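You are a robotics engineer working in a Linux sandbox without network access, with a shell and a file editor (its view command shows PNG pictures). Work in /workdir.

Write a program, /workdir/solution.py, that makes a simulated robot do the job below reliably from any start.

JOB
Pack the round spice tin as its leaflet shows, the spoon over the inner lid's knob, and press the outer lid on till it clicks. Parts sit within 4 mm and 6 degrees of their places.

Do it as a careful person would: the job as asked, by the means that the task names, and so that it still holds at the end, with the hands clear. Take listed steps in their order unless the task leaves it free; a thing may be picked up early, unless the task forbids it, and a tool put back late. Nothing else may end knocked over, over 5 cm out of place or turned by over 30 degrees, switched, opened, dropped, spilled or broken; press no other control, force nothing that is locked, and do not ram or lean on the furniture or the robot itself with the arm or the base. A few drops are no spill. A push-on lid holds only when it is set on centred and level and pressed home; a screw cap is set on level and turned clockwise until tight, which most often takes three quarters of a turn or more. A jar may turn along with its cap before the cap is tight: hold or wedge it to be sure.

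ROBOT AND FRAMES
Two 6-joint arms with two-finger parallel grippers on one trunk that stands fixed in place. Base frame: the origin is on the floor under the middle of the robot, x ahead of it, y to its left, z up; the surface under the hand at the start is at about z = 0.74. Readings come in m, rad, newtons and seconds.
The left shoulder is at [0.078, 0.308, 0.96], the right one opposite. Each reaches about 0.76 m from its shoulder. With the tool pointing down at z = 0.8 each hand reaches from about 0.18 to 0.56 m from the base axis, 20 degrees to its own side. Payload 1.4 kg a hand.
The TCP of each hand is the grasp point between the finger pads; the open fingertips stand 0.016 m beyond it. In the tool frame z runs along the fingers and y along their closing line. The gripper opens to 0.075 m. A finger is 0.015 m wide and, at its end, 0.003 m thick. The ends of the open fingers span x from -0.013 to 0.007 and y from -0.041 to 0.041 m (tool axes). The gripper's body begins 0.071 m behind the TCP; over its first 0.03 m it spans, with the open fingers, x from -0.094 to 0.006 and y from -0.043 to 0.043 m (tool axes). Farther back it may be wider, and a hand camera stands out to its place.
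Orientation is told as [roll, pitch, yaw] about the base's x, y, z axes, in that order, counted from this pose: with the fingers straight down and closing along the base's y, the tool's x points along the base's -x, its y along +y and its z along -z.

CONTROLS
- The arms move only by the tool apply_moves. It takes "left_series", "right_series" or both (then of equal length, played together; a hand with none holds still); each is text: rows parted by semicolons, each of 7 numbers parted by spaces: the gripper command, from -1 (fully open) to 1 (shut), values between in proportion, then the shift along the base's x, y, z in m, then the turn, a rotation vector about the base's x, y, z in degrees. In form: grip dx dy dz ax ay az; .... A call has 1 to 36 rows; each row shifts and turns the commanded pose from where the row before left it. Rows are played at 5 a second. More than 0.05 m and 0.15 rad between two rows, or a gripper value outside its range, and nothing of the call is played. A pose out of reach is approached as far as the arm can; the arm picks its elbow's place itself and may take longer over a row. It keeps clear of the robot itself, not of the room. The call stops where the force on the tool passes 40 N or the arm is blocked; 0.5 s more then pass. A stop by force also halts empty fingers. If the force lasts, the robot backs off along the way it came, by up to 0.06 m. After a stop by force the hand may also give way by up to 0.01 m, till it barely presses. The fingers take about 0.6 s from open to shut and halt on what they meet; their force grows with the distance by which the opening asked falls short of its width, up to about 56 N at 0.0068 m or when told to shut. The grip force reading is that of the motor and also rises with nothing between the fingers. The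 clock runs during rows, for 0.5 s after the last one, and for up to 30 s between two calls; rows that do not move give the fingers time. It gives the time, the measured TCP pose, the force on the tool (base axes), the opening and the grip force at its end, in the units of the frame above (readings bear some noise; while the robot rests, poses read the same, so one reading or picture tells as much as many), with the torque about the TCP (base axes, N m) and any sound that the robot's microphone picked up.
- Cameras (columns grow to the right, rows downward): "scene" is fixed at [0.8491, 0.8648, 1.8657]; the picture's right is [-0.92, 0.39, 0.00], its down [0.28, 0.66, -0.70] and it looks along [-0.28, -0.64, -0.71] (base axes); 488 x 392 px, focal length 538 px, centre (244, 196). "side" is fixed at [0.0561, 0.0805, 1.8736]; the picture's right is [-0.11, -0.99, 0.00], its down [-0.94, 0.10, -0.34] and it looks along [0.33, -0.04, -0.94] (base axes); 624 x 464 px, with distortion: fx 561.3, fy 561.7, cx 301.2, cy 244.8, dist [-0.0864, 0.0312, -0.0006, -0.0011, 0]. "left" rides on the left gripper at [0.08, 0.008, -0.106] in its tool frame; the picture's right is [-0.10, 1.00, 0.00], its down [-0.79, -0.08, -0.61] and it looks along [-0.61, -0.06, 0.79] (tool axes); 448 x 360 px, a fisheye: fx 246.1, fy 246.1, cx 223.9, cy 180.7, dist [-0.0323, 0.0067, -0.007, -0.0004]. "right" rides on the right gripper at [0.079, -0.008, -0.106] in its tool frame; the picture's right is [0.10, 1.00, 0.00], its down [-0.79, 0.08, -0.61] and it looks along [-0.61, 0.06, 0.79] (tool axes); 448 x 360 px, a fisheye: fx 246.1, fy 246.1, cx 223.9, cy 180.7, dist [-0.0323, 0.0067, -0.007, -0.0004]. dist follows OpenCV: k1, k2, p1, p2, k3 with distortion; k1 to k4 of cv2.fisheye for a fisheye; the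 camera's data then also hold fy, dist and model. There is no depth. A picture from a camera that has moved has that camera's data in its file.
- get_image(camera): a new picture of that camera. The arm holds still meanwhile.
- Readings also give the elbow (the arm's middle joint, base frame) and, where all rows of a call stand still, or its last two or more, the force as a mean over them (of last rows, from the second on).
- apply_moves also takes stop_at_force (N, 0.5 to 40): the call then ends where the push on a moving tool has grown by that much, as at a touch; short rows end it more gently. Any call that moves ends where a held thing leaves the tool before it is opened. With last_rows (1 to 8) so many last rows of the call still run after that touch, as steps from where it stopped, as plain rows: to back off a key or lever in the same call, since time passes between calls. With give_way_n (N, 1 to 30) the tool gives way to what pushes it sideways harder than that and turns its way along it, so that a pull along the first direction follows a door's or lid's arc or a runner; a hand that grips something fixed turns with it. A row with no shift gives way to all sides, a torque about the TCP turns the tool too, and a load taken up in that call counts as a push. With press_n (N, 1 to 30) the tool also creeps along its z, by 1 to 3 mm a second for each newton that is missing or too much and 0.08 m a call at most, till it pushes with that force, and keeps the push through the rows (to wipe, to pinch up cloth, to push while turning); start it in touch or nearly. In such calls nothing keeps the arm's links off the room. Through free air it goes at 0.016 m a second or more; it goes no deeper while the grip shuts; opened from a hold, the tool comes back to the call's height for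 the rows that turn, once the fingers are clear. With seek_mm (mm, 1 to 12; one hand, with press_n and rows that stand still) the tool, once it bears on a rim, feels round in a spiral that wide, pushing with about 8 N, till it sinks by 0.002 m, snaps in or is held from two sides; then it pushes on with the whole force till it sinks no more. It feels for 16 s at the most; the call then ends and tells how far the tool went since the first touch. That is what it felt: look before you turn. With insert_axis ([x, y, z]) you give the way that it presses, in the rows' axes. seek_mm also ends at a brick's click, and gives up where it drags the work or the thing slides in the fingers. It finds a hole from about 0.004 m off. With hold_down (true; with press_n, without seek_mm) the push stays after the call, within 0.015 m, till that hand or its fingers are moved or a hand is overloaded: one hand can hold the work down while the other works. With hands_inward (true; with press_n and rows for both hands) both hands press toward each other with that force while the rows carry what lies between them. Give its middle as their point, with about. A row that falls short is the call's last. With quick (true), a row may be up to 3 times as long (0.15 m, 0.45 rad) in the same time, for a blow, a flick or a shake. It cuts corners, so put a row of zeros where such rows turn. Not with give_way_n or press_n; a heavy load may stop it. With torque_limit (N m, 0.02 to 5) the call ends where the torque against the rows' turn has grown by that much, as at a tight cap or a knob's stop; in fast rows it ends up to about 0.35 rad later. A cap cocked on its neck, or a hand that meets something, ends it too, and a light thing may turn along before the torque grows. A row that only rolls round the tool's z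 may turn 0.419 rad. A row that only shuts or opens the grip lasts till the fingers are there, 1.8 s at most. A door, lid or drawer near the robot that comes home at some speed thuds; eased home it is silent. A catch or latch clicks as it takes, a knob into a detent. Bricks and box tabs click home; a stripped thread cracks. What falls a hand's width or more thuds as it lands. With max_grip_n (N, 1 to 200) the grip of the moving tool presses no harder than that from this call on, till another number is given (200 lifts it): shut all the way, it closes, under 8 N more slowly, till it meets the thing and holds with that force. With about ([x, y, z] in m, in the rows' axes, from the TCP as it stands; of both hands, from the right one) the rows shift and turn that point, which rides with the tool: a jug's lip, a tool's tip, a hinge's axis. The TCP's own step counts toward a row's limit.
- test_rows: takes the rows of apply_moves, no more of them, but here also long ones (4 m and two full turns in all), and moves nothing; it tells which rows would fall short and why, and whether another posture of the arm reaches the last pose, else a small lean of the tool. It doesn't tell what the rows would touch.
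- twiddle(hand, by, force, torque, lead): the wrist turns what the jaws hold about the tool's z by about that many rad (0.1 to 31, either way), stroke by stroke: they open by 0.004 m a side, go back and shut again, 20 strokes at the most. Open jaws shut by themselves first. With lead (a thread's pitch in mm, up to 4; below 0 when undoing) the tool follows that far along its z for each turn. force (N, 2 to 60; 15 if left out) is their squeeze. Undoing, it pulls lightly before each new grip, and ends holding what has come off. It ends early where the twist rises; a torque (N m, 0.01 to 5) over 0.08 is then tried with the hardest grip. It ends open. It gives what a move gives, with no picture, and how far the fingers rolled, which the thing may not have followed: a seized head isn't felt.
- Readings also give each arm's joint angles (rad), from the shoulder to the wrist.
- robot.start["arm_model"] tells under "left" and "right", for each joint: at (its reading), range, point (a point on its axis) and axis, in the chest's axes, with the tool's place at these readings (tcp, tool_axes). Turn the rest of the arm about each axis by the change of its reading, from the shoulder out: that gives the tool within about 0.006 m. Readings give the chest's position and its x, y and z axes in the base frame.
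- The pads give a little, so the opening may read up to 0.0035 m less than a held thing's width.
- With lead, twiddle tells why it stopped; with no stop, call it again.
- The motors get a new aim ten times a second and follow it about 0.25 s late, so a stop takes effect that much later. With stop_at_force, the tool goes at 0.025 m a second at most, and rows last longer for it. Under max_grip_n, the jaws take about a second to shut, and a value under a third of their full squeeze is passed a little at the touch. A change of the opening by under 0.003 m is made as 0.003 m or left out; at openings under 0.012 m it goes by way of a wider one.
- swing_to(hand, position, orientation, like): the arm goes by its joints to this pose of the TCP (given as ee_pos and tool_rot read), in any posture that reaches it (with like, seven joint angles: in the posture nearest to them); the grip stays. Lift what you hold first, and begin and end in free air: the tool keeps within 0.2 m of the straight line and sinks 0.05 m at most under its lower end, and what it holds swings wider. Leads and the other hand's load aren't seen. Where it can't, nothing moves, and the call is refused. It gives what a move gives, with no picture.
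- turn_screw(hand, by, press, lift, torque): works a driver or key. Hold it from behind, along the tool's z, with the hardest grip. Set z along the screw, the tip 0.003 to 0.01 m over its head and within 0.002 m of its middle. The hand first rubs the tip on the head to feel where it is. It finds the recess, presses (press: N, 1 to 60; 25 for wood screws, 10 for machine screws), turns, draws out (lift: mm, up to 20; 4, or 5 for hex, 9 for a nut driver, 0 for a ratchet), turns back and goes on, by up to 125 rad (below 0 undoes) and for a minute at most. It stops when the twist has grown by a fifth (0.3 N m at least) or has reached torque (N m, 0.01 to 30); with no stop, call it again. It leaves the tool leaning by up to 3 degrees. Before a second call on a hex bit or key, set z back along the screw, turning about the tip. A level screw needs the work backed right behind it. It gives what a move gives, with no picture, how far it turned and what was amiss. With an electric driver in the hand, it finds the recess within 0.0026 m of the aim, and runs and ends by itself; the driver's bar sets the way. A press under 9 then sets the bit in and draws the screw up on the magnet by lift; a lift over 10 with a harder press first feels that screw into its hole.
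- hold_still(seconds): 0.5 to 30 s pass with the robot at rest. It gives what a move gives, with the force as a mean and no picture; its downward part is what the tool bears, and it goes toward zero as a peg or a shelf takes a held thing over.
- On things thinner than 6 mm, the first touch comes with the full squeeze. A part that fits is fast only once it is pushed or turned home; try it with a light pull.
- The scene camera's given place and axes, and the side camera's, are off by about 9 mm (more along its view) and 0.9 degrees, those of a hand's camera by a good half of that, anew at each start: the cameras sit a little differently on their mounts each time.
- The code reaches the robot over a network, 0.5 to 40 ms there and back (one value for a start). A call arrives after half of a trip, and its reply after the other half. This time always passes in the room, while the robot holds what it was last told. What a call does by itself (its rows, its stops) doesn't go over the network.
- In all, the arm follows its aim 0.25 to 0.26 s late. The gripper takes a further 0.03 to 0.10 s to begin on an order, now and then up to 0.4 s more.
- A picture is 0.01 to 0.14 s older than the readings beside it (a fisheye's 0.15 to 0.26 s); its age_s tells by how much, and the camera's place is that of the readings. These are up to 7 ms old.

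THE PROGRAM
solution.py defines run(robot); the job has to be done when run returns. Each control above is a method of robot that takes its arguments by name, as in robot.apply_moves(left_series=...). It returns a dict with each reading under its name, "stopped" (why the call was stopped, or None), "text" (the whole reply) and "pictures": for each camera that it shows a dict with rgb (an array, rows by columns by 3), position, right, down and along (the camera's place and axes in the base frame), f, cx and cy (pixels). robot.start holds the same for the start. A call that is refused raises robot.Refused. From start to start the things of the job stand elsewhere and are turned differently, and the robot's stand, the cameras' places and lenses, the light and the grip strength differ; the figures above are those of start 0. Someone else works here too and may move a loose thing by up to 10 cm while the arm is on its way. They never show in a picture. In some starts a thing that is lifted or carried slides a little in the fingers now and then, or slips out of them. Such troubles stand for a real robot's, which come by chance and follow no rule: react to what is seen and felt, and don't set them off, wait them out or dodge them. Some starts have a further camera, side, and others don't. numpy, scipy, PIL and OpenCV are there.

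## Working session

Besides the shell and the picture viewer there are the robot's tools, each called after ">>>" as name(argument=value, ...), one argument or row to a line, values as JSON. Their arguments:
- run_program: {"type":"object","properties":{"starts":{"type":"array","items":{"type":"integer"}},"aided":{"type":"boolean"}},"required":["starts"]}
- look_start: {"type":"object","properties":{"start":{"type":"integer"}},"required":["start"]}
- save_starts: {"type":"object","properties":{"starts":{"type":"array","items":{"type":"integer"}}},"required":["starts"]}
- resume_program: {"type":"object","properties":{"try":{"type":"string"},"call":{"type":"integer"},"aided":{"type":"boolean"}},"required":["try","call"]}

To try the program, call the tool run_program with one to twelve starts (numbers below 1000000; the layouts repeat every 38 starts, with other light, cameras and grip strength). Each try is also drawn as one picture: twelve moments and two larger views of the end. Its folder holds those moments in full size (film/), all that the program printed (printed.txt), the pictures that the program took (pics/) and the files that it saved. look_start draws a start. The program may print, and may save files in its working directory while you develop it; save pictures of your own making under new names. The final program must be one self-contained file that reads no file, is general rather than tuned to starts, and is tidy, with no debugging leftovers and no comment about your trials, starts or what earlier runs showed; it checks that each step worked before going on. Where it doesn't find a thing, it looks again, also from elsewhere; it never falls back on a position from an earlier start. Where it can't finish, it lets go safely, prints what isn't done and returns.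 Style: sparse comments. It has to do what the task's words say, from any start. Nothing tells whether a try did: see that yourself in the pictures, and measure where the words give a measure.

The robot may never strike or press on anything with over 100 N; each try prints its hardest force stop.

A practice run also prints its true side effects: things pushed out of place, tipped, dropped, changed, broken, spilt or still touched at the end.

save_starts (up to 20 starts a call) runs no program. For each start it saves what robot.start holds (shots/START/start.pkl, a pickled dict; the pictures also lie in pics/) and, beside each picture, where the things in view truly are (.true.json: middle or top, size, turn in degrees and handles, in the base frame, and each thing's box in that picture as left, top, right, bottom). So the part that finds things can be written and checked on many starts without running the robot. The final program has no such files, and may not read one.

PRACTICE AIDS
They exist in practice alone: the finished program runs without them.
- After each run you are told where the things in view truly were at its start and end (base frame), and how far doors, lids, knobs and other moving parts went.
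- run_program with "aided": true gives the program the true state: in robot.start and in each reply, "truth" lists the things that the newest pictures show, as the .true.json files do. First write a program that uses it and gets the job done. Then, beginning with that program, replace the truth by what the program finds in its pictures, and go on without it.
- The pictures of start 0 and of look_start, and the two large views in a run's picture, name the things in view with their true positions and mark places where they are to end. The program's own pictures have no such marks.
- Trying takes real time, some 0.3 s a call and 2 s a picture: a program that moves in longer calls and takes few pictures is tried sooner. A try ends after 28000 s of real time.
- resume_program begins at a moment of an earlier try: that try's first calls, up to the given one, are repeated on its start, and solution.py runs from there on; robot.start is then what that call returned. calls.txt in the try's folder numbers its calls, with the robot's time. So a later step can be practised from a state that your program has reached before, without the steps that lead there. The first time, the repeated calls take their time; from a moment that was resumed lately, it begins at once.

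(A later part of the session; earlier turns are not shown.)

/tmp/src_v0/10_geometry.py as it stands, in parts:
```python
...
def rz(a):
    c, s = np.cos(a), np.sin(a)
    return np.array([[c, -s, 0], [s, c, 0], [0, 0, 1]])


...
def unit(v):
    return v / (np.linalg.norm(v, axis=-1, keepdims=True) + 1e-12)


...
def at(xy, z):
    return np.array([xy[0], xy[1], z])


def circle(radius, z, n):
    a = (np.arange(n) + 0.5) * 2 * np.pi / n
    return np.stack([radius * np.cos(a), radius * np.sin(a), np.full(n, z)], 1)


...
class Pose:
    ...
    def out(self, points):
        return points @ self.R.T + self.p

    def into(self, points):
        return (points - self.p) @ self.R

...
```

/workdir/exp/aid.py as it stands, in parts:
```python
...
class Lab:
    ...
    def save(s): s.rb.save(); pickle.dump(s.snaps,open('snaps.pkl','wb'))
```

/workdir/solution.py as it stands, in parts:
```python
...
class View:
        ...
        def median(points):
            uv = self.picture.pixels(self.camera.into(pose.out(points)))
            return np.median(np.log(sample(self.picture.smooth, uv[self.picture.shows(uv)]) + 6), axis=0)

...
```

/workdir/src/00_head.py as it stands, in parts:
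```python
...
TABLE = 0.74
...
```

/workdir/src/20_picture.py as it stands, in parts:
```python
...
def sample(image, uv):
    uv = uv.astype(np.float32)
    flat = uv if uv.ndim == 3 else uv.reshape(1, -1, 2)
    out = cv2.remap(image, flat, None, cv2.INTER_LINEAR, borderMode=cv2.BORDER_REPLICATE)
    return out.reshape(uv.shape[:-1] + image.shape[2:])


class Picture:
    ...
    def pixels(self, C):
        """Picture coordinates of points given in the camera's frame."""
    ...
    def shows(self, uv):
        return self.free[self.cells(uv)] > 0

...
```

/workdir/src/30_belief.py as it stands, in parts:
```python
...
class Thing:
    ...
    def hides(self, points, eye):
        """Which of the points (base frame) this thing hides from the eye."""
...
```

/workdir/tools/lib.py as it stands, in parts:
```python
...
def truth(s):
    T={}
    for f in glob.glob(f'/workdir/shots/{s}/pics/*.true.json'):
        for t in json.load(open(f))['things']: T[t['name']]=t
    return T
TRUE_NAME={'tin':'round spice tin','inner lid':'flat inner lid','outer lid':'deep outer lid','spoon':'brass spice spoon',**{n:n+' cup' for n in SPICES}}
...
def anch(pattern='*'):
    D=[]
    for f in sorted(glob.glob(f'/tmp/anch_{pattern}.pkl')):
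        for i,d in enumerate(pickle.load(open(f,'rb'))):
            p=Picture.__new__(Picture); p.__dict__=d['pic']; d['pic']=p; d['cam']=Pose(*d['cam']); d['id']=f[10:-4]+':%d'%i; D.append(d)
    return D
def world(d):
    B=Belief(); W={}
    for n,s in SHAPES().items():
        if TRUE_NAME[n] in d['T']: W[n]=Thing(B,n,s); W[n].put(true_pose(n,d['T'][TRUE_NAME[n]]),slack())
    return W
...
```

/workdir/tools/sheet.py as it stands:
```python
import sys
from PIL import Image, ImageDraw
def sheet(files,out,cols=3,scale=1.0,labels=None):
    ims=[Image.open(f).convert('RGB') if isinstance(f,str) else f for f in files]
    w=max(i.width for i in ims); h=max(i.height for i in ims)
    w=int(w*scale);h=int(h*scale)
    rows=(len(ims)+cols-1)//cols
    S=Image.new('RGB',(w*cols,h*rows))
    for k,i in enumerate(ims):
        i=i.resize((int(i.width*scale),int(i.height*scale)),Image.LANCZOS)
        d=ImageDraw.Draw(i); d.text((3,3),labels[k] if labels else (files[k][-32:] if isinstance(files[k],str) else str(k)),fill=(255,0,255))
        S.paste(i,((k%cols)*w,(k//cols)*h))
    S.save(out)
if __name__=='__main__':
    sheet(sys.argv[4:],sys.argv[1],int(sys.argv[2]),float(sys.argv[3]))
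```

View /workdir/start0/pics/000_scene.png

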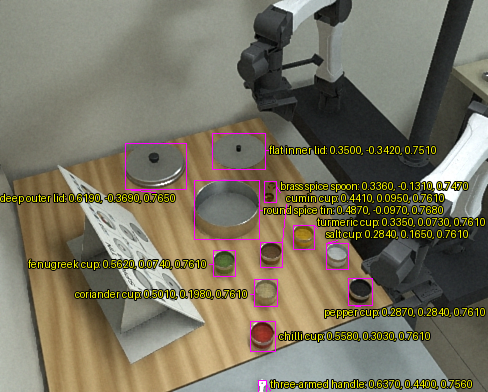

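```bash
cd /workdir && ls view; cat tools/leaf.py | head -40; cd tools && python3 -c "
from lib import *
for s in range(38):
    T=truth(s)
    print(s,' '.join('%s(%.2f,%.2f)'%(n[:3],*T[TRUE_NAME[n]]['centre'][:2]) for n in TRUE_NAME if TRUE_NAME[n] in T),'tinyaw',T[TRUE_NAME['tin']]['yaw'],'sp',T.get(TRUE_NAME['spoon'],{}).get('yaw'))
print(T[TRUE_NAME['tin']])
"
```

```text
a.png
b.png
leaf0.png
leaf1.png
leaf10.png
leaf11.png
leaf12.png
leaf13.png
leaf14.png
leaf15.png
leaf16.png
leaf17.png
leaf18.png
leaf19.png
leaf2.png
leaf20.png
leaf21.png
leaf22.png
leaf23.png
leaf24.png
leaf25.png
leaf26.png
leaf27.png
leaf28.png
leaf29.png
leaf3.png
leaf30.png
leaf31.png
leaf33.png
leaf34.png
leaf35.png
leaf36.png
leaf37.png
leaf4.png
leaf5.png
leaf6.png
leaf7.png
leaf8.png
leaf9.png
import cv2,numpy as np,sys
from PIL import Image
sys.path.insert(0,'tools')
from sheet import sheet
ref=cv2.imread('shots/5/pics/000_side.png')
ref=cv2.resize(ref,None,fx=3,fy=3,interpolation=cv2.INTER_CUBIC)
src=np.float32([[153,0],[363,13],[350,141],[168,133]])*3
dst=np.float32([[0,10],[840,10],[840,600],[0,600]])
R=cv2.warpPerspective(ref,cv2.getPerspectiveTransform(src,dst),(840,600),flags=cv2.INTER_CUBIC)
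sift=cv2.SIFT_create(contrastThreshold=0.02)
k0,d0=sift.detectAndCompute(R,None)
out=[];lab=[]
for s in range(38):
    best=None
    for c in ('side','scene'):
        im=cv2.resize(cv2.imread(f'shots/{s}/pics/000_{c}.png'),None,fx=3,fy=3,interpolation=cv2.INTER_CUBIC)
        k,d=sift.detectAndCompute(im,None)
        m=[a for a,b in cv2.BFMatcher().knnMatch(d0,d,k=2) if a.distance<0.8*b.distance]
        if len(m)<8: continue
        H,inl=cv2.findHomography(np.float32([k[x.trainIdx].pt for x in m]),np.float32([k0[x.queryIdx].pt for x in m]),cv2.RANSAC,6)
        if H is not None and (best is None or inl.sum()>best[0]): best=(inl.sum(),cv2.warpPerspective(im,H,(840,600),flags=cv2.INTER_CUBIC))
    if best and best[0]>25:
        out.append(Image.fromarray(best[1][40:420,200:840,::-1])); lab.append(f'{s} {best[0]}')
        cv2.imwrite(f'view/leaf{s}.png',best[1])
print(lab)
sheet(out,'view/a.png',5,0.6,lab)
0 tin(0.49,-0.10) inn(0.35,-0.34) out(0.62,-0.37) spo(0.34,-0.13) sal(0.28,0.17) fen(0.56,0.07) chi(0.56,0.30) tur(0.34,0.07) pep(0.29,0.28) cor(0.50,0.20) cum(0.44,0.10) tinyaw -86.0 sp 57.0
1 tin(0.45,-0.19) inn(0.40,-0.47) out(0.61,-0.44) spo(0.23,-0.14) sal(0.36,0.14) fen(0.56,0.00) chi(0.57,0.20) tur(0.33,0.03) pep(0.28,-0.25) cor(0.43,0.05) cum(0.46,0.14) tinyaw -78.0 sp -13.0
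2 tin(0.45,-0.07) inn(0.28,-0.32) out(0.50,-0.34) spo(0.22,-0.16) sal(0.27,0.27) fen(0.27,-0.04) chi(0.43,0.19) tur(0.25,0.05) pep(0.26,0.15) cor(0.53,0.14) cum(0.46,0.29) tinyaw -63.0 sp -17.0
3 tin(0.54,-0.04) inn(0.36,-0.36) out(0.62,-0.34) spo(0.44,0.17) sal(0.38,0.01) fen(0.55,0.17) chi(0.46,0.28) tur(0.35,-0.18) pep(0.27,-0.01) cor(0.28,0.17) cum(0.35,0.28) tinyaw -93.0 sp -85.0
4 tin(0.38,-0.07) inn(0.30,-0.35) out(0.56,-0.33) spo(0.20,-0.06) sal(0.55,-0.14) fen(0.51,0.09) chi(0.21,0.07) tur(0.31,0.18) pep(0.42,0.14) cor(0.56,0.18) cum(0.47,0.28) tinyaw -101.0 sp 126.0
5 tin(0.44,-0.20) inn(0.35,-0.42) out(0.58,-0.47) spo(0.27,-0.25) sal(0.42,0.09) fen(0.53,-0.03) chi(0.52,0.17) tur(0.24,-0.03) pep(0.29,0.09) cor(0.36,-0.01) cum(0.38,0.19) tinyaw -96.0 sp -130.0
6 tin(0.51,-0.20) inn(0.34,-0.43) out(0.68,-0.45) spo(0.34,-0.17) sal(0.38,0.14) fen(0.47,0.12) chi(0.56,0.14) tur(0.26,-0.04) pep(0.38,-0.01) cor(0.58,0.01) cum(0.48,0.01) tinyaw -98.0 sp -88.0
7 tin(0.50,-0.11) inn(0.36,-0.34) out(0.61,-0.35) spo(0.29,-0.12) sal(0.50,0.29) fen(0.54,0.07) chi(0.59,0.27) tur(0.33,0.05) pep(0.31,0.20) cor(0.60,0.17) cum(0.47,0.17) tinyaw -99.0 sp -61.0
8 tin(0.45,-0.08) inn(0.40,-0.38) out(0.65,-0.36) spo(0.33,0.15) sal(0.44,0.10) fen(0.70,0.27) chi(0.54,0.27) tur(0.32,0.07) pep(0.60,-0.01) cor(0.62,0.15) cum(0.45,0.23) tinyaw 4.0 sp 169.0
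9 tin(0.47,-0.07) inn(0.38,-0.31) out(0.61,-0.35) spo(0.34,-0.14) sal(0.33,0.19) fen(0.51,0.17) chi(0.62,0.08) tur(0.30,-0.01) pep(0.60,0.30) cor(0.70,0.27) cum(0.37,0.10) tinyaw -90.0 sp 109.0
10 tin(0.46,-0.10) inn(0.36,-0.36) out(0.68,-0.34) spo(0.26,0.11) sal(0.42,0.13) fen(0.50,0.07) chi(0.39,0.27) tur(0.28,-0.14) pep(0.61,0.28) cor(0.51,0.19) cum(0.30,-0.03) tinyaw -89.0 sp -37.0
11 tin(0.46,-0.13) inn(0.27,-0.39) out(0.50,-0.40) spo(0.25,-0.19) sal(0.40,0.22) fen(0.49,0.06) chi(0.56,0.24) tur(0.36,0.04) pep(0.26,0.08) cor(0.59,0.10) cum(0.32,0.22) tinyaw -98.0 sp 111.0
12 tin(0.54,-0.07) inn(0.35,-0.28) out(0.59,-0.33) spo(0.27,-0.13) sal(0.51,0.12) fen(0.61,0.11) chi(0.40,0.25) tur(0.28,-0.01) pep(0.30,0.26) cor(0.34,0.15) cum(0.37,0.02) tinyaw 176.0 sp -36.0
13 tin(0.42,-0.09) inn(0.34,-0.34) out(0.59,-0.32) spo(0.31,0.17) sal(0.43,0.17) fen(0.54,0.14) chi(0.54,0.24) tur(0.30,0.28) pep(0.41,0.27) cor(0.73,0.23) cum(0.59,-0.01) tinyaw -174.0 sp -53.0
14 tin(0.47,-0.09) inn(0.33,-0.35) out(0.57,-0.34) spo(0.38,0.23) sal(0.27,-0.00) fen(0.57,0.08) chi(0.62,0.27) tur(0.28,0.12) pep(0.37,0.14) cor(0.61,0.18) cum(0.52,0.20) tinyaw 6.0 sp -135.0
15 tin(0.50,-0.06) inn(0.35,-0.34) out(0.59,-0.38) spo(0.30,-0.12) sal(0.32,-0.00) fen(0.40,0.28) chi(0.73,0.27) tur(0.38,0.13) pep(0.46,0.18) cor(0.54,0.19) cum(0.30,0.16) tinyaw -110.0 sp 109.0
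16 tin(0.45,-0.10) inn(0.38,-0.32) out(0.67,-0.36) spo(0.23,-0.04) sal(0.40,0.19) fen(0.32,0.18) chi(0.51,0.31) tur(0.35,0.10) pep(0.29,-0.14) cor(0.51,0.11) cum(0.39,0.27) tinyaw -173.0 sp -117.0
17 tin(0.49,-0.07) inn(0.39,-0.34) out(0.61,-0.32) spo(0.64,-0.12) sal(0.33,0.23) fen(0.66,0.09) chi(0.68,0.25) tur(0.30,0.13) pep(0.43,0.15) cor(0.53,0.12) cum(0.49,0.24) tinyaw -96.0 sp 99.0
18 tin(0.47,-0.12) inn(0.39,-0.38) out(0.73,-0.37) spo(0.27,-0.10) sal(0.48,0.10) fen(0.32,0.11) chi(0.47,0.21) tur(0.56,0.19) pep(0.30,-0.22) cor(0.64,-0.01) cum(0.34,0.21) tinyaw 78.0 sp -108.0
19 tin(0.46,-0.18) inn(0.34,-0.46) out(0.58,-0.43) spo(0.28,-0.17) sal(0.44,0.08) fen(0.43,-0.01) chi(0.29,0.12) tur(0.53,0.17) pep(0.27,-0.01) cor(0.54,0.03) cum(0.30,0.23) tinyaw -87.0 sp -157.0
20 tin(0.46,-0.20) inn(0.28,-0.43) out(0.49,-0.42) spo(0.26,-0.22) sal(0.45,0.14) fen(0.45,0.04) chi(0.56,0.16) tur(0.39,-0.05) pep(0.24,-0.04) cor(0.56,0.00) cum(0.27,0.13) tinyaw -87.0 sp 177.0
21 tin(0.53,-0.12) inn(0.41,-0.34) out(0.70,-0.38) spo(0.36,-0.15) sal(0.68,0.10) fen(0.58,0.11) chi(0.41,0.22) tur(0.34,-0.04) pep(0.50,0.18) cor(0.32,0.15) cum(0.55,0.02) tinyaw -90.0 sp -80.0
22 tin(0.47,-0.07) inn(0.33,-0.33) out(0.54,-0.30) spo(0.28,-0.15) sal(0.41,0.16) fen(0.62,-0.15) chi(0.39,0.07) tur(0.30,0.13) pep(0.31,0.22) cor(0.60,0.17) cum(0.48,0.26) tinyaw -90.0 sp -121.0
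23 tin(0.51,-0.08) inn(0.34,-0.31) out(0.56,-0.32) spo(0.28,-0.06) sal(0.42,0.20) fen(0.58,0.08) chi(0.60,0.18) tur(0.30,0.04) pep(0.31,0.27) cor(0.48,0.10) cum(0.31,0.17) tinyaw -10.0 sp -23.0
24 tin(0.33,-0.10) inn(0.30,-0.33) out(0.52,-0.32) spo(0.52,-0.06) sal(0.32,0.07) fen(0.63,0.27) chi(0.47,0.28) tur(0.57,0.04) pep(0.33,0.15) cor(0.26,0.27) cum(0.51,0.15) tinyaw 91.0 sp 8.0
25 tin(0.50,-0.09) inn(0.37,-0.31) out(0.63,-0.33) spo(0.34,-0.11) sal(0.48,0.16) fen(0.62,0.28) chi(0.52,0.25) tur(0.26,-0.13) pep(0.39,0.09) cor(0.61,0.12) cum(0.36,0.21) tinyaw -104.0 sp -107.0
26 tin(0.49,-0.14) inn(0.34,-0.35) out(0.56,-0.35) spo(0.30,-0.07) sal(0.36,0.10) fen(0.61,0.01) chi(0.51,0.01) tur(0.29,0.22) pep(0.59,0.20) cor(0.73,0.15) cum(0.48,0.18) tinyaw -3.0 sp 82.0
27 tin(0.37,-0.15) inn(0.27,-0.38) out(0.54,-0.39) spo(0.23,0.01) sal(0.38,0.02) fen(0.47,0.03) chi(0.43,0.22) tur(0.31,0.15) pep(0.19,0.18) cor(0.46,0.12) cum(0.30,0.25) tinyaw -89.0 sp 69.0
28 tin(0.43,-0.17) inn(0.29,-0.40) out(0.54,-0.42) spo(0.26,-0.21) sal(0.24,-0.10) fen(0.41,0.01) chi(0.43,0.14) tur(0.20,-0.01) pep(0.33,0.06) cor(0.53,0.03) cum(0.30,0.16) tinyaw 174.0 sp 134.0
29 tin(0.52,-0.07) inn(0.35,-0.30) out(0.57,-0.29) spo(0.31,-0.08) sal(0.61,0.21) fen(0.62,0.10) chi(0.46,0.11) tur(0.32,0.24) pep(0.38,0.04) cor(0.44,0.24) cum(0.28,0.10) tinyaw -92.0 sp -110.0
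30 tin(0.55,-0.12) inn(0.39,-0.40) out(0.62,-0.39) spo(0.38,-0.16) sal(0.55,0.08) fen(0.34,0.02) chi(0.45,0.06) tur(0.30,-0.12) pep(0.36,0.20) cor(0.64,0.07) cum(0.47,0.20) tinyaw -66.0 sp -83.0
31 tin(0.49,-0.09) inn(0.43,-0.34) out(0.67,-0.35) spo(0.34,-0.15) sal(0.51,0.05) fen(0.34,0.03) chi(0.55,0.23) tur(0.35,0.14) pep(0.31,0.29) cor(0.45,0.27) cum(0.26,0.19) tinyaw -87.0 sp 132.0
32 tin(0.48,-0.21) inn(0.28,-0.43) out(0.57,-0.46) spo(0.29,-0.24) sal(0.31,-0.14) fen(0.29,0.01) chi(0.57,0.20) tur(0.40,-0.03) pep(0.28,0.14) cor(0.40,0.15) cum(0.50,0.04) tinyaw 91.0 sp 15.0
33 tin(0.37,-0.07) inn(0.23,-0.31) out(0.47,-0.33) spo(0.42,0.11) sal(0.31,0.18) fen(0.53,0.17) chi(0.19,0.27) tur(0.20,0.02) pep(0.22,0.12) cor(0.55,-0.07) cum(0.36,0.27) tinyaw -79.0 sp -150.0
34 tin(0.46,-0.09) inn(0.30,-0.34) out(0.60,-0.36) spo(0.20,0.12) sal(0.25,0.20) fen(0.42,0.10) chi(0.54,0.18) tur(0.28,-0.15) pep(0.32,0.09) cor(0.25,-0.03) cum(0.49,0.28) tinyaw -106.0 sp 150.0
35 tin(0.56,-0.08) inn(0.38,-0.30) out(0.60,-0.30) spo(0.34,-0.11) sal(0.58,0.21) fen(0.35,-0.01) chi(0.30,0.09) tur(0.39,0.29) pep(0.45,0.07) cor(0.44,0.18) cum(0.70,0.24) tinyaw -76.0 sp -37.0
36 tin(0.40,-0.10) inn(0.36,-0.37) out(0.61,-0.42) spo(0.23,0.01) sal(0.49,0.23) fen(0.28,0.19) chi(0.58,0.21) tur(0.22,-0.16) pep(0.53,0.11) cor(0.39,0.12) cum(0.30,0.11) tinyaw -67.0 sp -129.0
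37 tin(0.50,-0.16) inn(0.38,-0.39) out(0.62,-0.38) spo(0.32,0.04) sal(0.56,0.02) fen(0.38,0.17) chi(0.56,0.10) tur(0.44,0.05) pep(0.35,-0.14) cor(0.67,-0.04) cum(0.73,0.17) tinyaw -92.0 sp 93.0
{'name': 'round spice tin', 'centre': [0.497, -0.158, 0.768], 'size': [0.18, 0.18, 0.056], 'yaw': -92.0, 'tilt': 0, 'foot_top_z': [0.74, 0.796], 'box': [-12, 165, 46, 237]}
```

```bash
cd /workdir && cat tools/stack.py | head -30; ls runs; ls runs/008_start2 runs/008_start2/pics | head -30
```

```text
import cv2,numpy as np,glob
ref=cv2.imread('view/leaf9.png'); 
g=lambda x: cv2.cvtColor(x,cv2.COLOR_BGR2GRAY).astype(np.float32)
acc=[];
for f in glob.glob('view/leaf*.png'):
    im=cv2.imread(f)
    m=np.zeros((600,840),np.uint8); m[60:400,200:830]=255
    W=np.eye(3,dtype=np.float32)
    try: cc,W=cv2.findTransformECC(g(ref)[:,:],g(im),W,cv2.MOTION_HOMOGRAPHY,(3,60,1e-6),m,3)
    except Exception as e: continue
    w=cv2.warpPerspective(im,W,(840,600),flags=cv2.INTER_CUBIC|cv2.WARP_INVERSE_MAP).astype(np.float32)
    bg=cv2.GaussianBlur(cv2.dilate(cv2.GaussianBlur(w,(0,0),3),np.ones((121,121))),(0,0),40)
    w=w/bg
    sharp=np.abs(cv2.Laplacian(cv2.GaussianBlur(w,(0,0),1.5)[60:400,200:830],cv2.CV_32F)).mean()
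    acc.append((cc,sharp,w))
acc=[a for a in acc if a[0]>0.85]; acc.sort(key=lambda a:-a[1]); print(len(acc))
A=np.mean([a[2] for a in acc[:18]],0)
A=A+1.2*(A-cv2.GaussianBlur(A,(0,0),3))
cv2.imwrite('view/a.png',cv2.resize(np.clip(A[40:420,0:840]*245,0,255).astype(np.uint8),None,fx=2.3,fy=2.3,interpolation=cv2.INTER_CUBIC))
003_start2
004_start2
005_start2
006_start0
006_start12
006_start21
006_start7
007_start0
007_start12
007_start7
008_start2
009_start0
010_start1
010_start12
010_start14
010_start17
010_start23
010_start26
010_start3
010_start30
010_start5
010_start9
runs/008_start2:
calls.txt
film
film.png
log.pkl
pics
printed.txt
snaps.pkl
solution.py

runs/008_start2/pics:
000_left.json
000_left.png
000_right.json
000_right.png
000_scene.json
000_scene.png
000_side.json
000_side.png
003_right.json
003_right.png
006_right.json
006_right.png
008_right.json
008_right.png
011_right.json
011_right.png
013_right.json
013_right.png
016_right.json
```

View /workdir/view/leaf5.png

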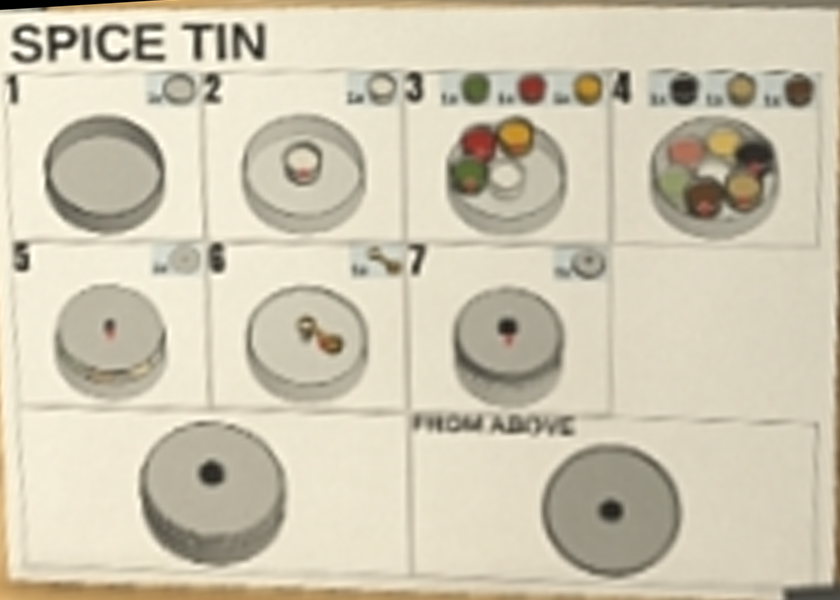

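```bash
cd /workdir/tools && ls /tmp/anch_* 2>/dev/null | head -20; cat > t_mark.py <<'EOF'
from lib import *
D=anch('010*'); A={k:[] for k in ('floor','out','in')}
for d in D:
    tr=d['T'].get(TRUE_NAME['tin'])
    if not tr or d['match'].get('tin',0)<.7: continue
    P=Pose(at(tr['centre'],TABLE),rz(np.radians(tr['yaw']))); W=world(d); cam=d['cam']
    for k,pts in (('floor',np.stack([circle(r,.004,360) for r in np.linspace(.002,.086,40)])),('out',np.stack([circle(.09,z,360) for z in np.linspace(.055,.001,40)])),('in',np.stack([circle(.087,z,360) for z in np.linspace(.055,.005,40)]))):
        Q=P.out(pts); uv=d['pic'].pixels(cam.into(Q)); im=sample(d['pic'].rgb,uv); ok=d['pic'].shows(uv)
        rad=unit((Q-P.p)*[1,1,0]); f=(unit(cam.p-Q)*rad).sum(-1)
        if k=='out': ok&=f>.2
        else:
            ok&=~W['tin'].hides(Q.reshape(-1,3),cam.p).reshape(ok.shape)
            if k=='in': ok&=f<-.2
        if ok.sum()>500: A[k].append(np.where(ok[...,None],im/np.median(im[ok],0)*128,np.nan))
im=np.vstack([np.nan_to_num(np.nanmedian(A[k],0)) for k in A]); print({k:len(v) for k,v in A.items()})
Image.fromarray(cv2.resize(im.clip(0,255).astype(np.uint8),None,fx=3,fy=3)).save('/workdir/view/a.png')
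EOF
python3 t_mark.py 2>&1 | grep -v Warn | tail -3
```

```text
/tmp/anch_006_start0.pkl
/tmp/anch_006_start12.pkl
/tmp/anch_006_start21.pkl
/tmp/anch_006_start7.pkl
/tmp/anch_010_start1.pkl
/tmp/anch_010_start12.pkl
/tmp/anch_010_start14.pkl
/tmp/anch_010_start17.pkl
/tmp/anch_010_start23.pkl
/tmp/anch_010_start26.pkl
/tmp/anch_010_start3.pkl
/tmp/anch_010_start30.pkl
/tmp/anch_010_start5.pkl
/tmp/anch_010_start9.pkl
{'floor': 93, 'out': 85, 'in': 95}
```

View /workdir/view/a.png

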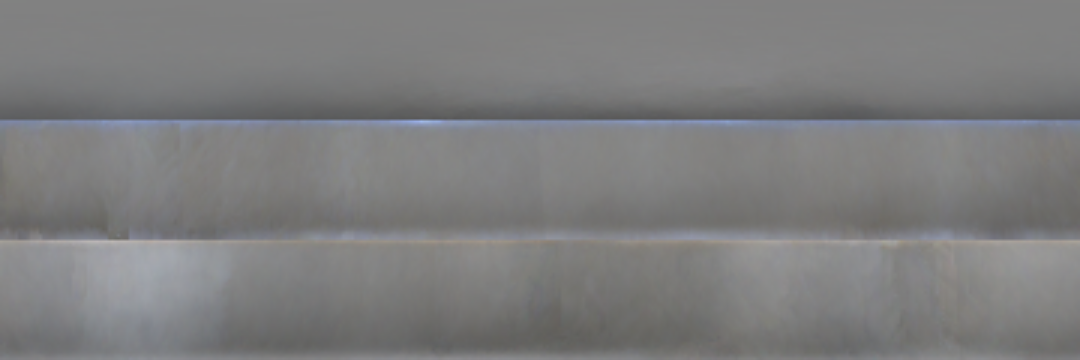

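View /workdir/runs/008_start2/film.png

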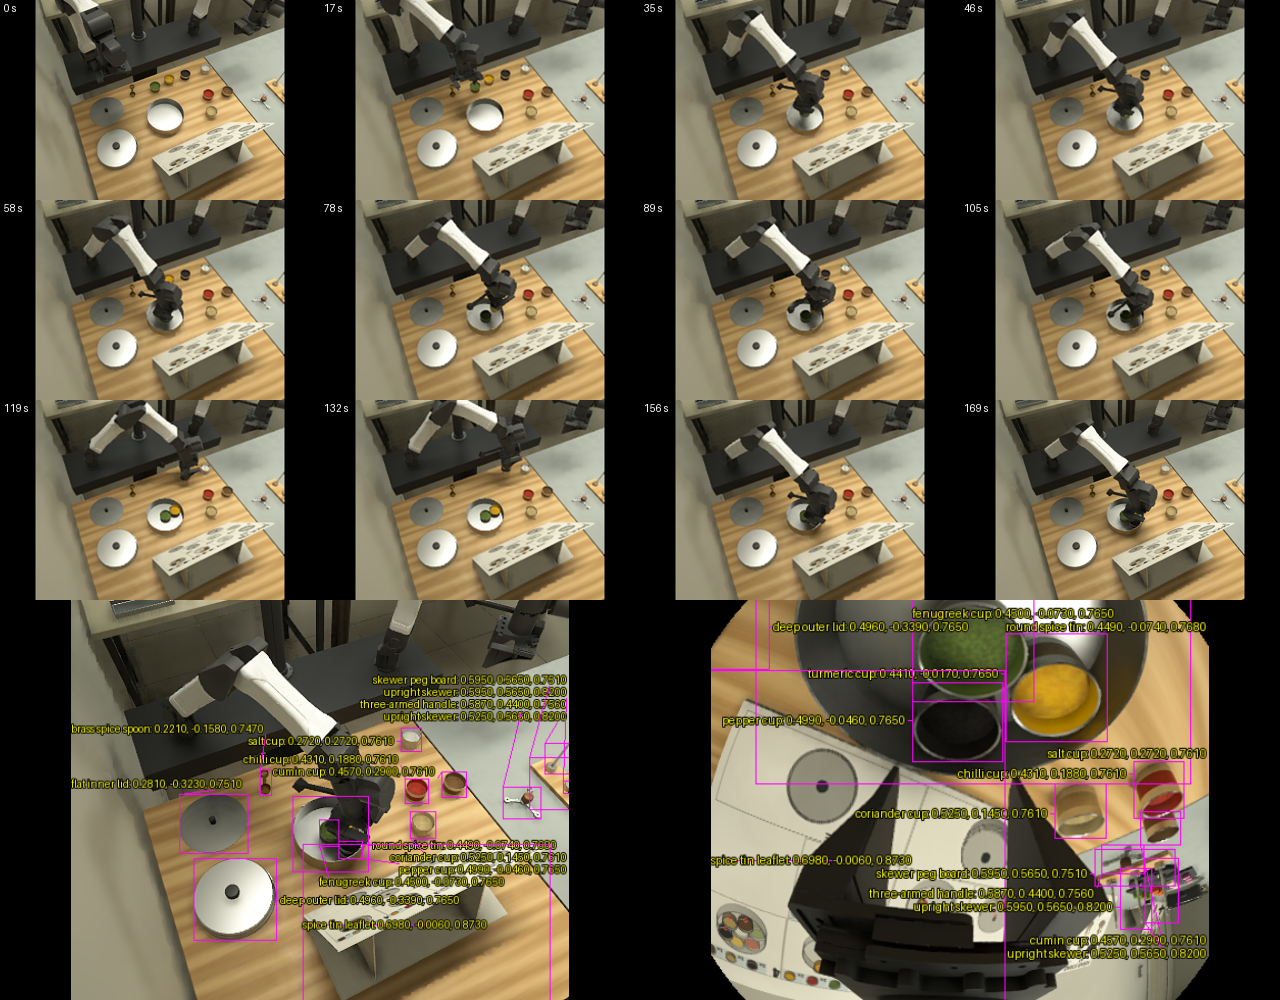

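```bash
cd /workdir && cut -c1-190 runs/008_start2/printed.txt | head -40; echo; cut -c1-200 runs/009_start0/printed.txt | tail -50
```

```text
 miss [0.4 1.2 1.4] width 0.0544 15.8 None
lifted       fenugreek true-tin [-188.   26.   73.] tilt 2 est err [-1.3 -2.8  2.8] est tilt 1.1 m 0.83 0.68 [-1.   0.2 -1.6] w54.4 #20
z=0.064      fenugreek true-tin [ 0. -1. 58.] tilt 2 est err [-0.4 -1.2  3.4] est tilt 1.2 m 0.86 0.87 [ 0.4  0.6 -1.1] w54.4 #25
z=0.064      fenugreek true-tin [ 1. -1. 59.] tilt 2 est err [-1.1 -1.2  3.4] est tilt 1.3 m 0.91 0.84 [ 1.6  0.1 -0.5] w54.4 #29
z=0.048      fenugreek true-tin [ 1.  0. 44.] tilt 1 est err [-1.  -1.2  2.9] est tilt 0.9 m 0.85 0.73 [ 0.3 -0.6  0.8] w54.4 #32
z=0.048      fenugreek true-tin [ 0.  1. 44.] tilt 1 est err [-1.  -1.3  2.2] est tilt 1.0 m 0.76 0.80 [-1.6 -0.7 -0.2] w54.4 #34
z=0.03       fenugreek true-tin [ 0.  1. 28.] tilt 1 est err [-0.4 -0.8  2.8] est tilt 0.6 m 0.74 0.61 [-1.2 -0.5  0.8] w54.4 #36
z=0.015      fenugreek true-tin [ 0.  1. 13.] tilt 1 est err [-0.7 -0.9  2.2] est tilt 0.7 m 0.74 0.71 [0.  0.3 0.5] w54.4 #38
z=0.004      fenugreek true-tin [2. 2. 4.] tilt 0 est err [-0.9 -0.7  1.3] est tilt 0.2 m 0.76 0.75 [-1.4  0.1  4.3] w54.4 #44
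placed       fenugreek true-tin [2. 2. 4.] tilt 0 est err [ 0.5  0.3 -1.4] est tilt 0.0 m 0.96 0.70 [-0.8  0.6 -0.7] w59.2 #47
  wanted [0. 0.]
 miss [-0.7 -0.3  0.6] width 0.0552 16.1 None
lifted       turmeric  true-tin [-197.  118.   79.] tilt 2 est err [-3.  -3.4  2.7] est tilt 1.9 m 0.71 0.70 [-0.1  0.6 -1.2] w55.2 #58
z=0.064      turmeric  true-tin [ 0. 55. 61.] tilt 2 est err [ 1.2 -1.1  2.1] est tilt 2.2 m 0.89 0.80 [0.4 0.2 0.1] w55.2 #63
z=0.064      turmeric  true-tin [ 0. 58. 62.] tilt 1 est err [ 0.7 -0.5  0.9] est tilt 1.5 m 0.80 0.80 [-1.3 -1.1 -0.8] w55.2 #67
z=0.048      turmeric  true-tin [ 0. 59. 47.] tilt 1 est err [ 0.2 -0.2  0.5] est tilt 1.3 m 0.89 0.86 [ 0.1 -0.7 -0.6] w55.2 #73
z=0.048      turmeric  true-tin [-4. 56. 43.] tilt 1 est err [ 0.3 -0.3  1. ] est tilt 1.8 m 0.89 0.91 [-2.8 -2.3 -1.7] w55.2 #79
z=0.03       turmeric  true-tin [-1. 59. 31.] tilt 1 est err [ 0.7 -0.5  0.4] est tilt 0.9 m 0.80 0.87 [ 0.9 -0.6  0.3] w55.2 #82
z=0.015      turmeric  true-tin [-2. 58. 16.] tilt 1 est err [ 0.8 -0.2  0.1] est tilt 0.9 m 0.94 0.55 [-1.7 -0.1 -0.5] w55.2 #84
z=0.004      turmeric  true-tin [-1. 57.  4.] tilt 1 est err [ 0.3  0.6 -0.2] est tilt 0.9 m 0.94 0.41 [-2.5 -0.4  1.3] w55.2 #89
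placed       turmeric  true-tin [-4. 57.  4.] tilt 0 est err [-0.3  1.5 -1.7] est tilt 0.0 m 0.98 0.54 [-0.3 -0.2 -0.9] w60.0 #92
  wanted [-0.1 58. ]
 miss [-0.9 -2.6 -3.1] width 0.0544 16.2 None
lifted       pepper    true-tin [-188.  218.   70.] tilt 1 est err [-3.7 -1.7  3.1] est tilt 0.3 m 0.77 -1.00 [ 0.7  1.8 -0.3] w54.4 #108
z=0.064      pepper    true-tin [49. 25. 62.] tilt 2 est err [2.8 1.4 1.7] est tilt 1.0 m 0.77 0.61 [-2.9 -0.7 -1.4] w54.4 #113
z=0.064      pepper    true-tin [47. 29. 61.] tilt 2 est err [1.3 1.1 1.8] est tilt 1.1 m 0.79 0.59 [ 1.  -0.2 -0.4] w54.4 #117
z=0.048      pepper    true-tin [47. 30. 44.] tilt 2 est err [1.8 0.2 1.6] est tilt 1.3 m 0.85 0.50 [ 0.1  0.5 -0.5] w54.4 #123
z=0.048      pepper    true-tin [48. 28. 46.] tilt 3 est err [1.6 0.2 2.8] est tilt 1.5 m 0.88 0.55 [ 2.3  1.1 -0.9] w54.4 #127
z=0.03       pepper    true-tin [49. 28. 29.] tilt 2 est err [1.3 0.4 1.7] est tilt 0.7 m 0.85 0.31 [-2.1 -1.2 -0.2] w54.4 #130
z=0.015      pepper    true-tin [49. 27. 12.] tilt 2 est err [0.8 1.1 1.2] est tilt 1.0 m 0.41 0.32 [ 0.1  0.1 -0.6] w54.4 #134
z=0.004      pepper    true-tin [50. 28.  4.] tilt 0 est err [1.2 1.  0.1] est tilt 0.5 m 0.97 0.29 [0.2 0.5 1.8] w54.4 #138
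placed       pepper    true-tin [50. 28.  4.] tilt 0 est err [ 2.3  1.8 -1.4] est tilt 0.0 m 1.00 0.31 [ 1.2  0.8 -1. ] w59.2 #141
  wanted [50.2 29.1]

 miss [-0.4 -0.9 -2.1] width 0.0551 15.9 None
lifted       turmeric  true-tin [-155.  166.   72.] tilt 2 est err [-1.   0.4  2.6] est tilt 0.8 m 0.69 0.96 [-0.3  0.3 -0.6] w55.1 #23
z=0.03       turmeric  true-tin [ 0.  0. 27.] tilt 1 est err [0.7 0.3 1. ] est tilt 0.3 m 0.72 0.82 [-0.4  0.4  0. ] w55.1 #29
z=0.012      turmeric  true-tin [3. 0. 9.] tilt 1 est err [1.2 0.3 1. ] est tilt 0.6 m 0.72 0.79 [-1.8 -1.2 -0.3] w55.1 #34
placed       turmeric  true-tin [3. 0. 4.] tilt 0 est err [ 0.7  0.2 -0.7] est tilt 0.0 m 0.94 0.96 [ 0.3  1.1 -1.4] w74.9 #37
 miss [ 0.  -1.3 -0.3] width 0.0148 16.5 None
lifted       inner lid true-tin [-140. -245.  100.] tilt 2 est err [-1.  -0.3  4.6] est tilt 1.1 m 0.71 0.99 [ 1.  -0.2 -2.2] w14.8 #48
z=0.075      inner lid true-tin [-1.  0. 74.] tilt 1 est err [1.1 0.5 1.3] est tilt 0.3 m 0.33 0.50 [-2.4 -1.2 -0.3] w14.8 #60
z=0.062      inner lid true-tin [ 0.  1. 65.] tilt 1 est err [-0.1 -0.5 -1.5] est tilt 0.2 m 0.27 0.56 [1.1 1.2 0.2] w14.8 #64
z=0.052      inner lid true-tin [ 1. -1. 54.] tilt 0 est err [-0.7  0.7 -1.1] est tilt 0.4 m 0.06 0.84 [ 0.3  0.3 -0.7] w14.8 #67
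z=0.046      inner lid true-tin [ 0. -2. 45.] tilt 0 est err [0.4 0.5 0.2] est tilt 0.3 m 0.00 0.91 [-1.9 -1.4  0.1] w14.8 #73
placed       inner lid true-tin [ 0. -2. 46.] tilt 0 est err [0.4 0.5 0.1] est tilt 0.0 m 0.12 0.92 [ 0.1  0.2 -0.3] w35.0 #76
 miss [0.7 1.4 1. ] width 0.0087 31.7 None
lifted       spoon     true-tin [-155.  -36.  104.] tilt 2 est err [-15.7 -24.2   1.9] est tilt 1.6 m -1.00 1.00 [-1.   0.1 -0.8] w8.7 #90
{'name': 'brass spice spoon', 'centre': [0.332, -0.133, 0.852], 'size': [0.083, 0.03, 0.014], 'yaw': 56.0, 'tilt': 2, 'foot_top_z': [0.844, 0.86]}
0.075 [0.518, -0.085, 0.829] 25.0 1 [0.822, 0.837] [-2.5 -1.5 -1. ]
0.066 [0.514, -0.087, 0.814] 25.0 1 [0.807, 0.822] [-2.7 -0.9  0.5]
0.055 [0.513, -0.088, 0.799] 25.0 1 [0.791, 0.806] [-1.1  0.6 -0.9]
0.049 [0.513, -0.088, 0.798] 25.0 1 [0.791, 0.806] [-1.8 -0.3  0.6]
placed       spoon     true-tin [26. 10. 49.] tilt 0 est err [-26.1 -12.7   0.1] est tilt 0.0 m -1.00 0.88 [-1.  -0.1  0.3] w19.0 #123
{'name': 'brass spice spoon', 'centre': [0.513, -0.087, 0.796], 'size': [0.083, 0.03, 0.014], 'yaw': 25.0, 'tilt': 0, 'foot_top_z': [0.789, 0.803]} {'name': 'flat inner lid', 'centre': [0.487, -0.099,
 miss [-0.3 -1.  -0.1] width 0.0296 56.5 None
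lifted       outer lid true-tin [ 122. -269.   54.] tilt 3 est err [-9.7  1.5  7.7] est tilt 3.0 m 0.20 -1.00 [-0.6  0.1 -2.1] w29.6 #139
z=0.075      outer lid true-tin [-2.  0. 75.] tilt 2 est err [-1.7 -0.7 -1. ] est tilt 1.5 m 0.46 -1.00 [-0.5 -0.1 -2.2] w29.6 #147
z=0.064      outer lid true-tin [-3.  0. 64.] tilt 2 est err [-0.7  0.  -2.2] est tilt 0.3 m 0.53 -1.00 [-0.2 -0.6 -0.6] w29.6 #153
z=0.05       outer lid true-tin [ 0.  0. 47.] tilt 1 est err [-0.3 -0.1 -1.1] est tilt 0.2 m 0.37 -1.00 [-0.1  0.3 -1.2] w29.6 #159
z=0.04       outer lid true-tin [ 0.  0. 46.] tilt 0 est err [ 0.7 -0.6 -4.2] est tilt 1.6 m 0.46 -1.00 [-1.2 -0.3  3.3] w29.6 #164
press        outer lid true-tin [ 0.  0. 46.] tilt 0 est err [ 0.9 -0.6 -5.3] est tilt 1.8  [-1.6 -1.4  8.3] w29.6 #166
[]
press        outer lid true-tin [ 1.  0. 46.] tilt 0 est err [ 0.2 -0.4 -5.7] est tilt 1.9  [-3.1 -0.9 12.6] w29.6 #168
[]
press        outer lid true-tin [ 1.  0. 46.] tilt 0 est err [ 0.2 -0.4 -6.3] est tilt 2.2  [-5.5 -2.5 14.6] w29.6 #170
[]
press        outer lid true-tin [ 1.  0. 46.] tilt 0 est err [ 0.5 -0.1 -6.7] est tilt 2.3  [-5.5 -2.3 16.8] w29.6 #172
[]
press        outer lid true-tin [ 1.  0. 45.] tilt 0 est err [ 1.2  0.2 -6.4] est tilt 2.4  [-7.8 -3.2 19.4] w29.6 #174
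[]
press        outer lid true-tin [ 0.  0. 45.] tilt 0 est err [24.  10.9 -6.8] est tilt 6.9  [-5.7 -2.  16. ] w29.6 #176
['heard: snap']
press        outer lid true-tin [ 0.  0. 45.] tilt 0 est err [24.2 11.1 -7.3] est tilt 7.0  [-7.5 -3.5 22.4] w29.6 #178
[]
press        outer lid true-tin [ 1.  0. 45.] tilt 0 est err [42.5 20.4 -6.9] est tilt 11.0  [-7.5 -2.9 18.8] w29.6 #180
[]
press        outer lid true-tin [ 0.  0. 45.] tilt 0 est err [43.5 20.7 -7.5] est tilt 11.0  [-8.4 -3.9 22.9] w29.6 #182
[]
press        outer lid true-tin [ 0.  1. 45.] tilt 0 est err [62.9 29.3 -7.1] est tilt 15.1  [-7.  -3.3 21.5] w29.6 #184
[]
placed       outer lid true-tin [ 0.  0. 45.] tilt 0 est err [ 62.9  30.3 -14.9] est tilt 0.0 m 0.10 0.00 [-0.9 -0.2 -0.2] w49.8 #187
{'name': 'deep outer lid', 'centre': [0.542, -0.072, 0.81], 'size': [0.188, 0.188, 0.05], 'yaw': 75.0, 'tilt': 0, 'foot_top_z': [0.785, 0.835]} {'name': 'round spice tin', 'centre': [0.542, -0.072, 0.
```

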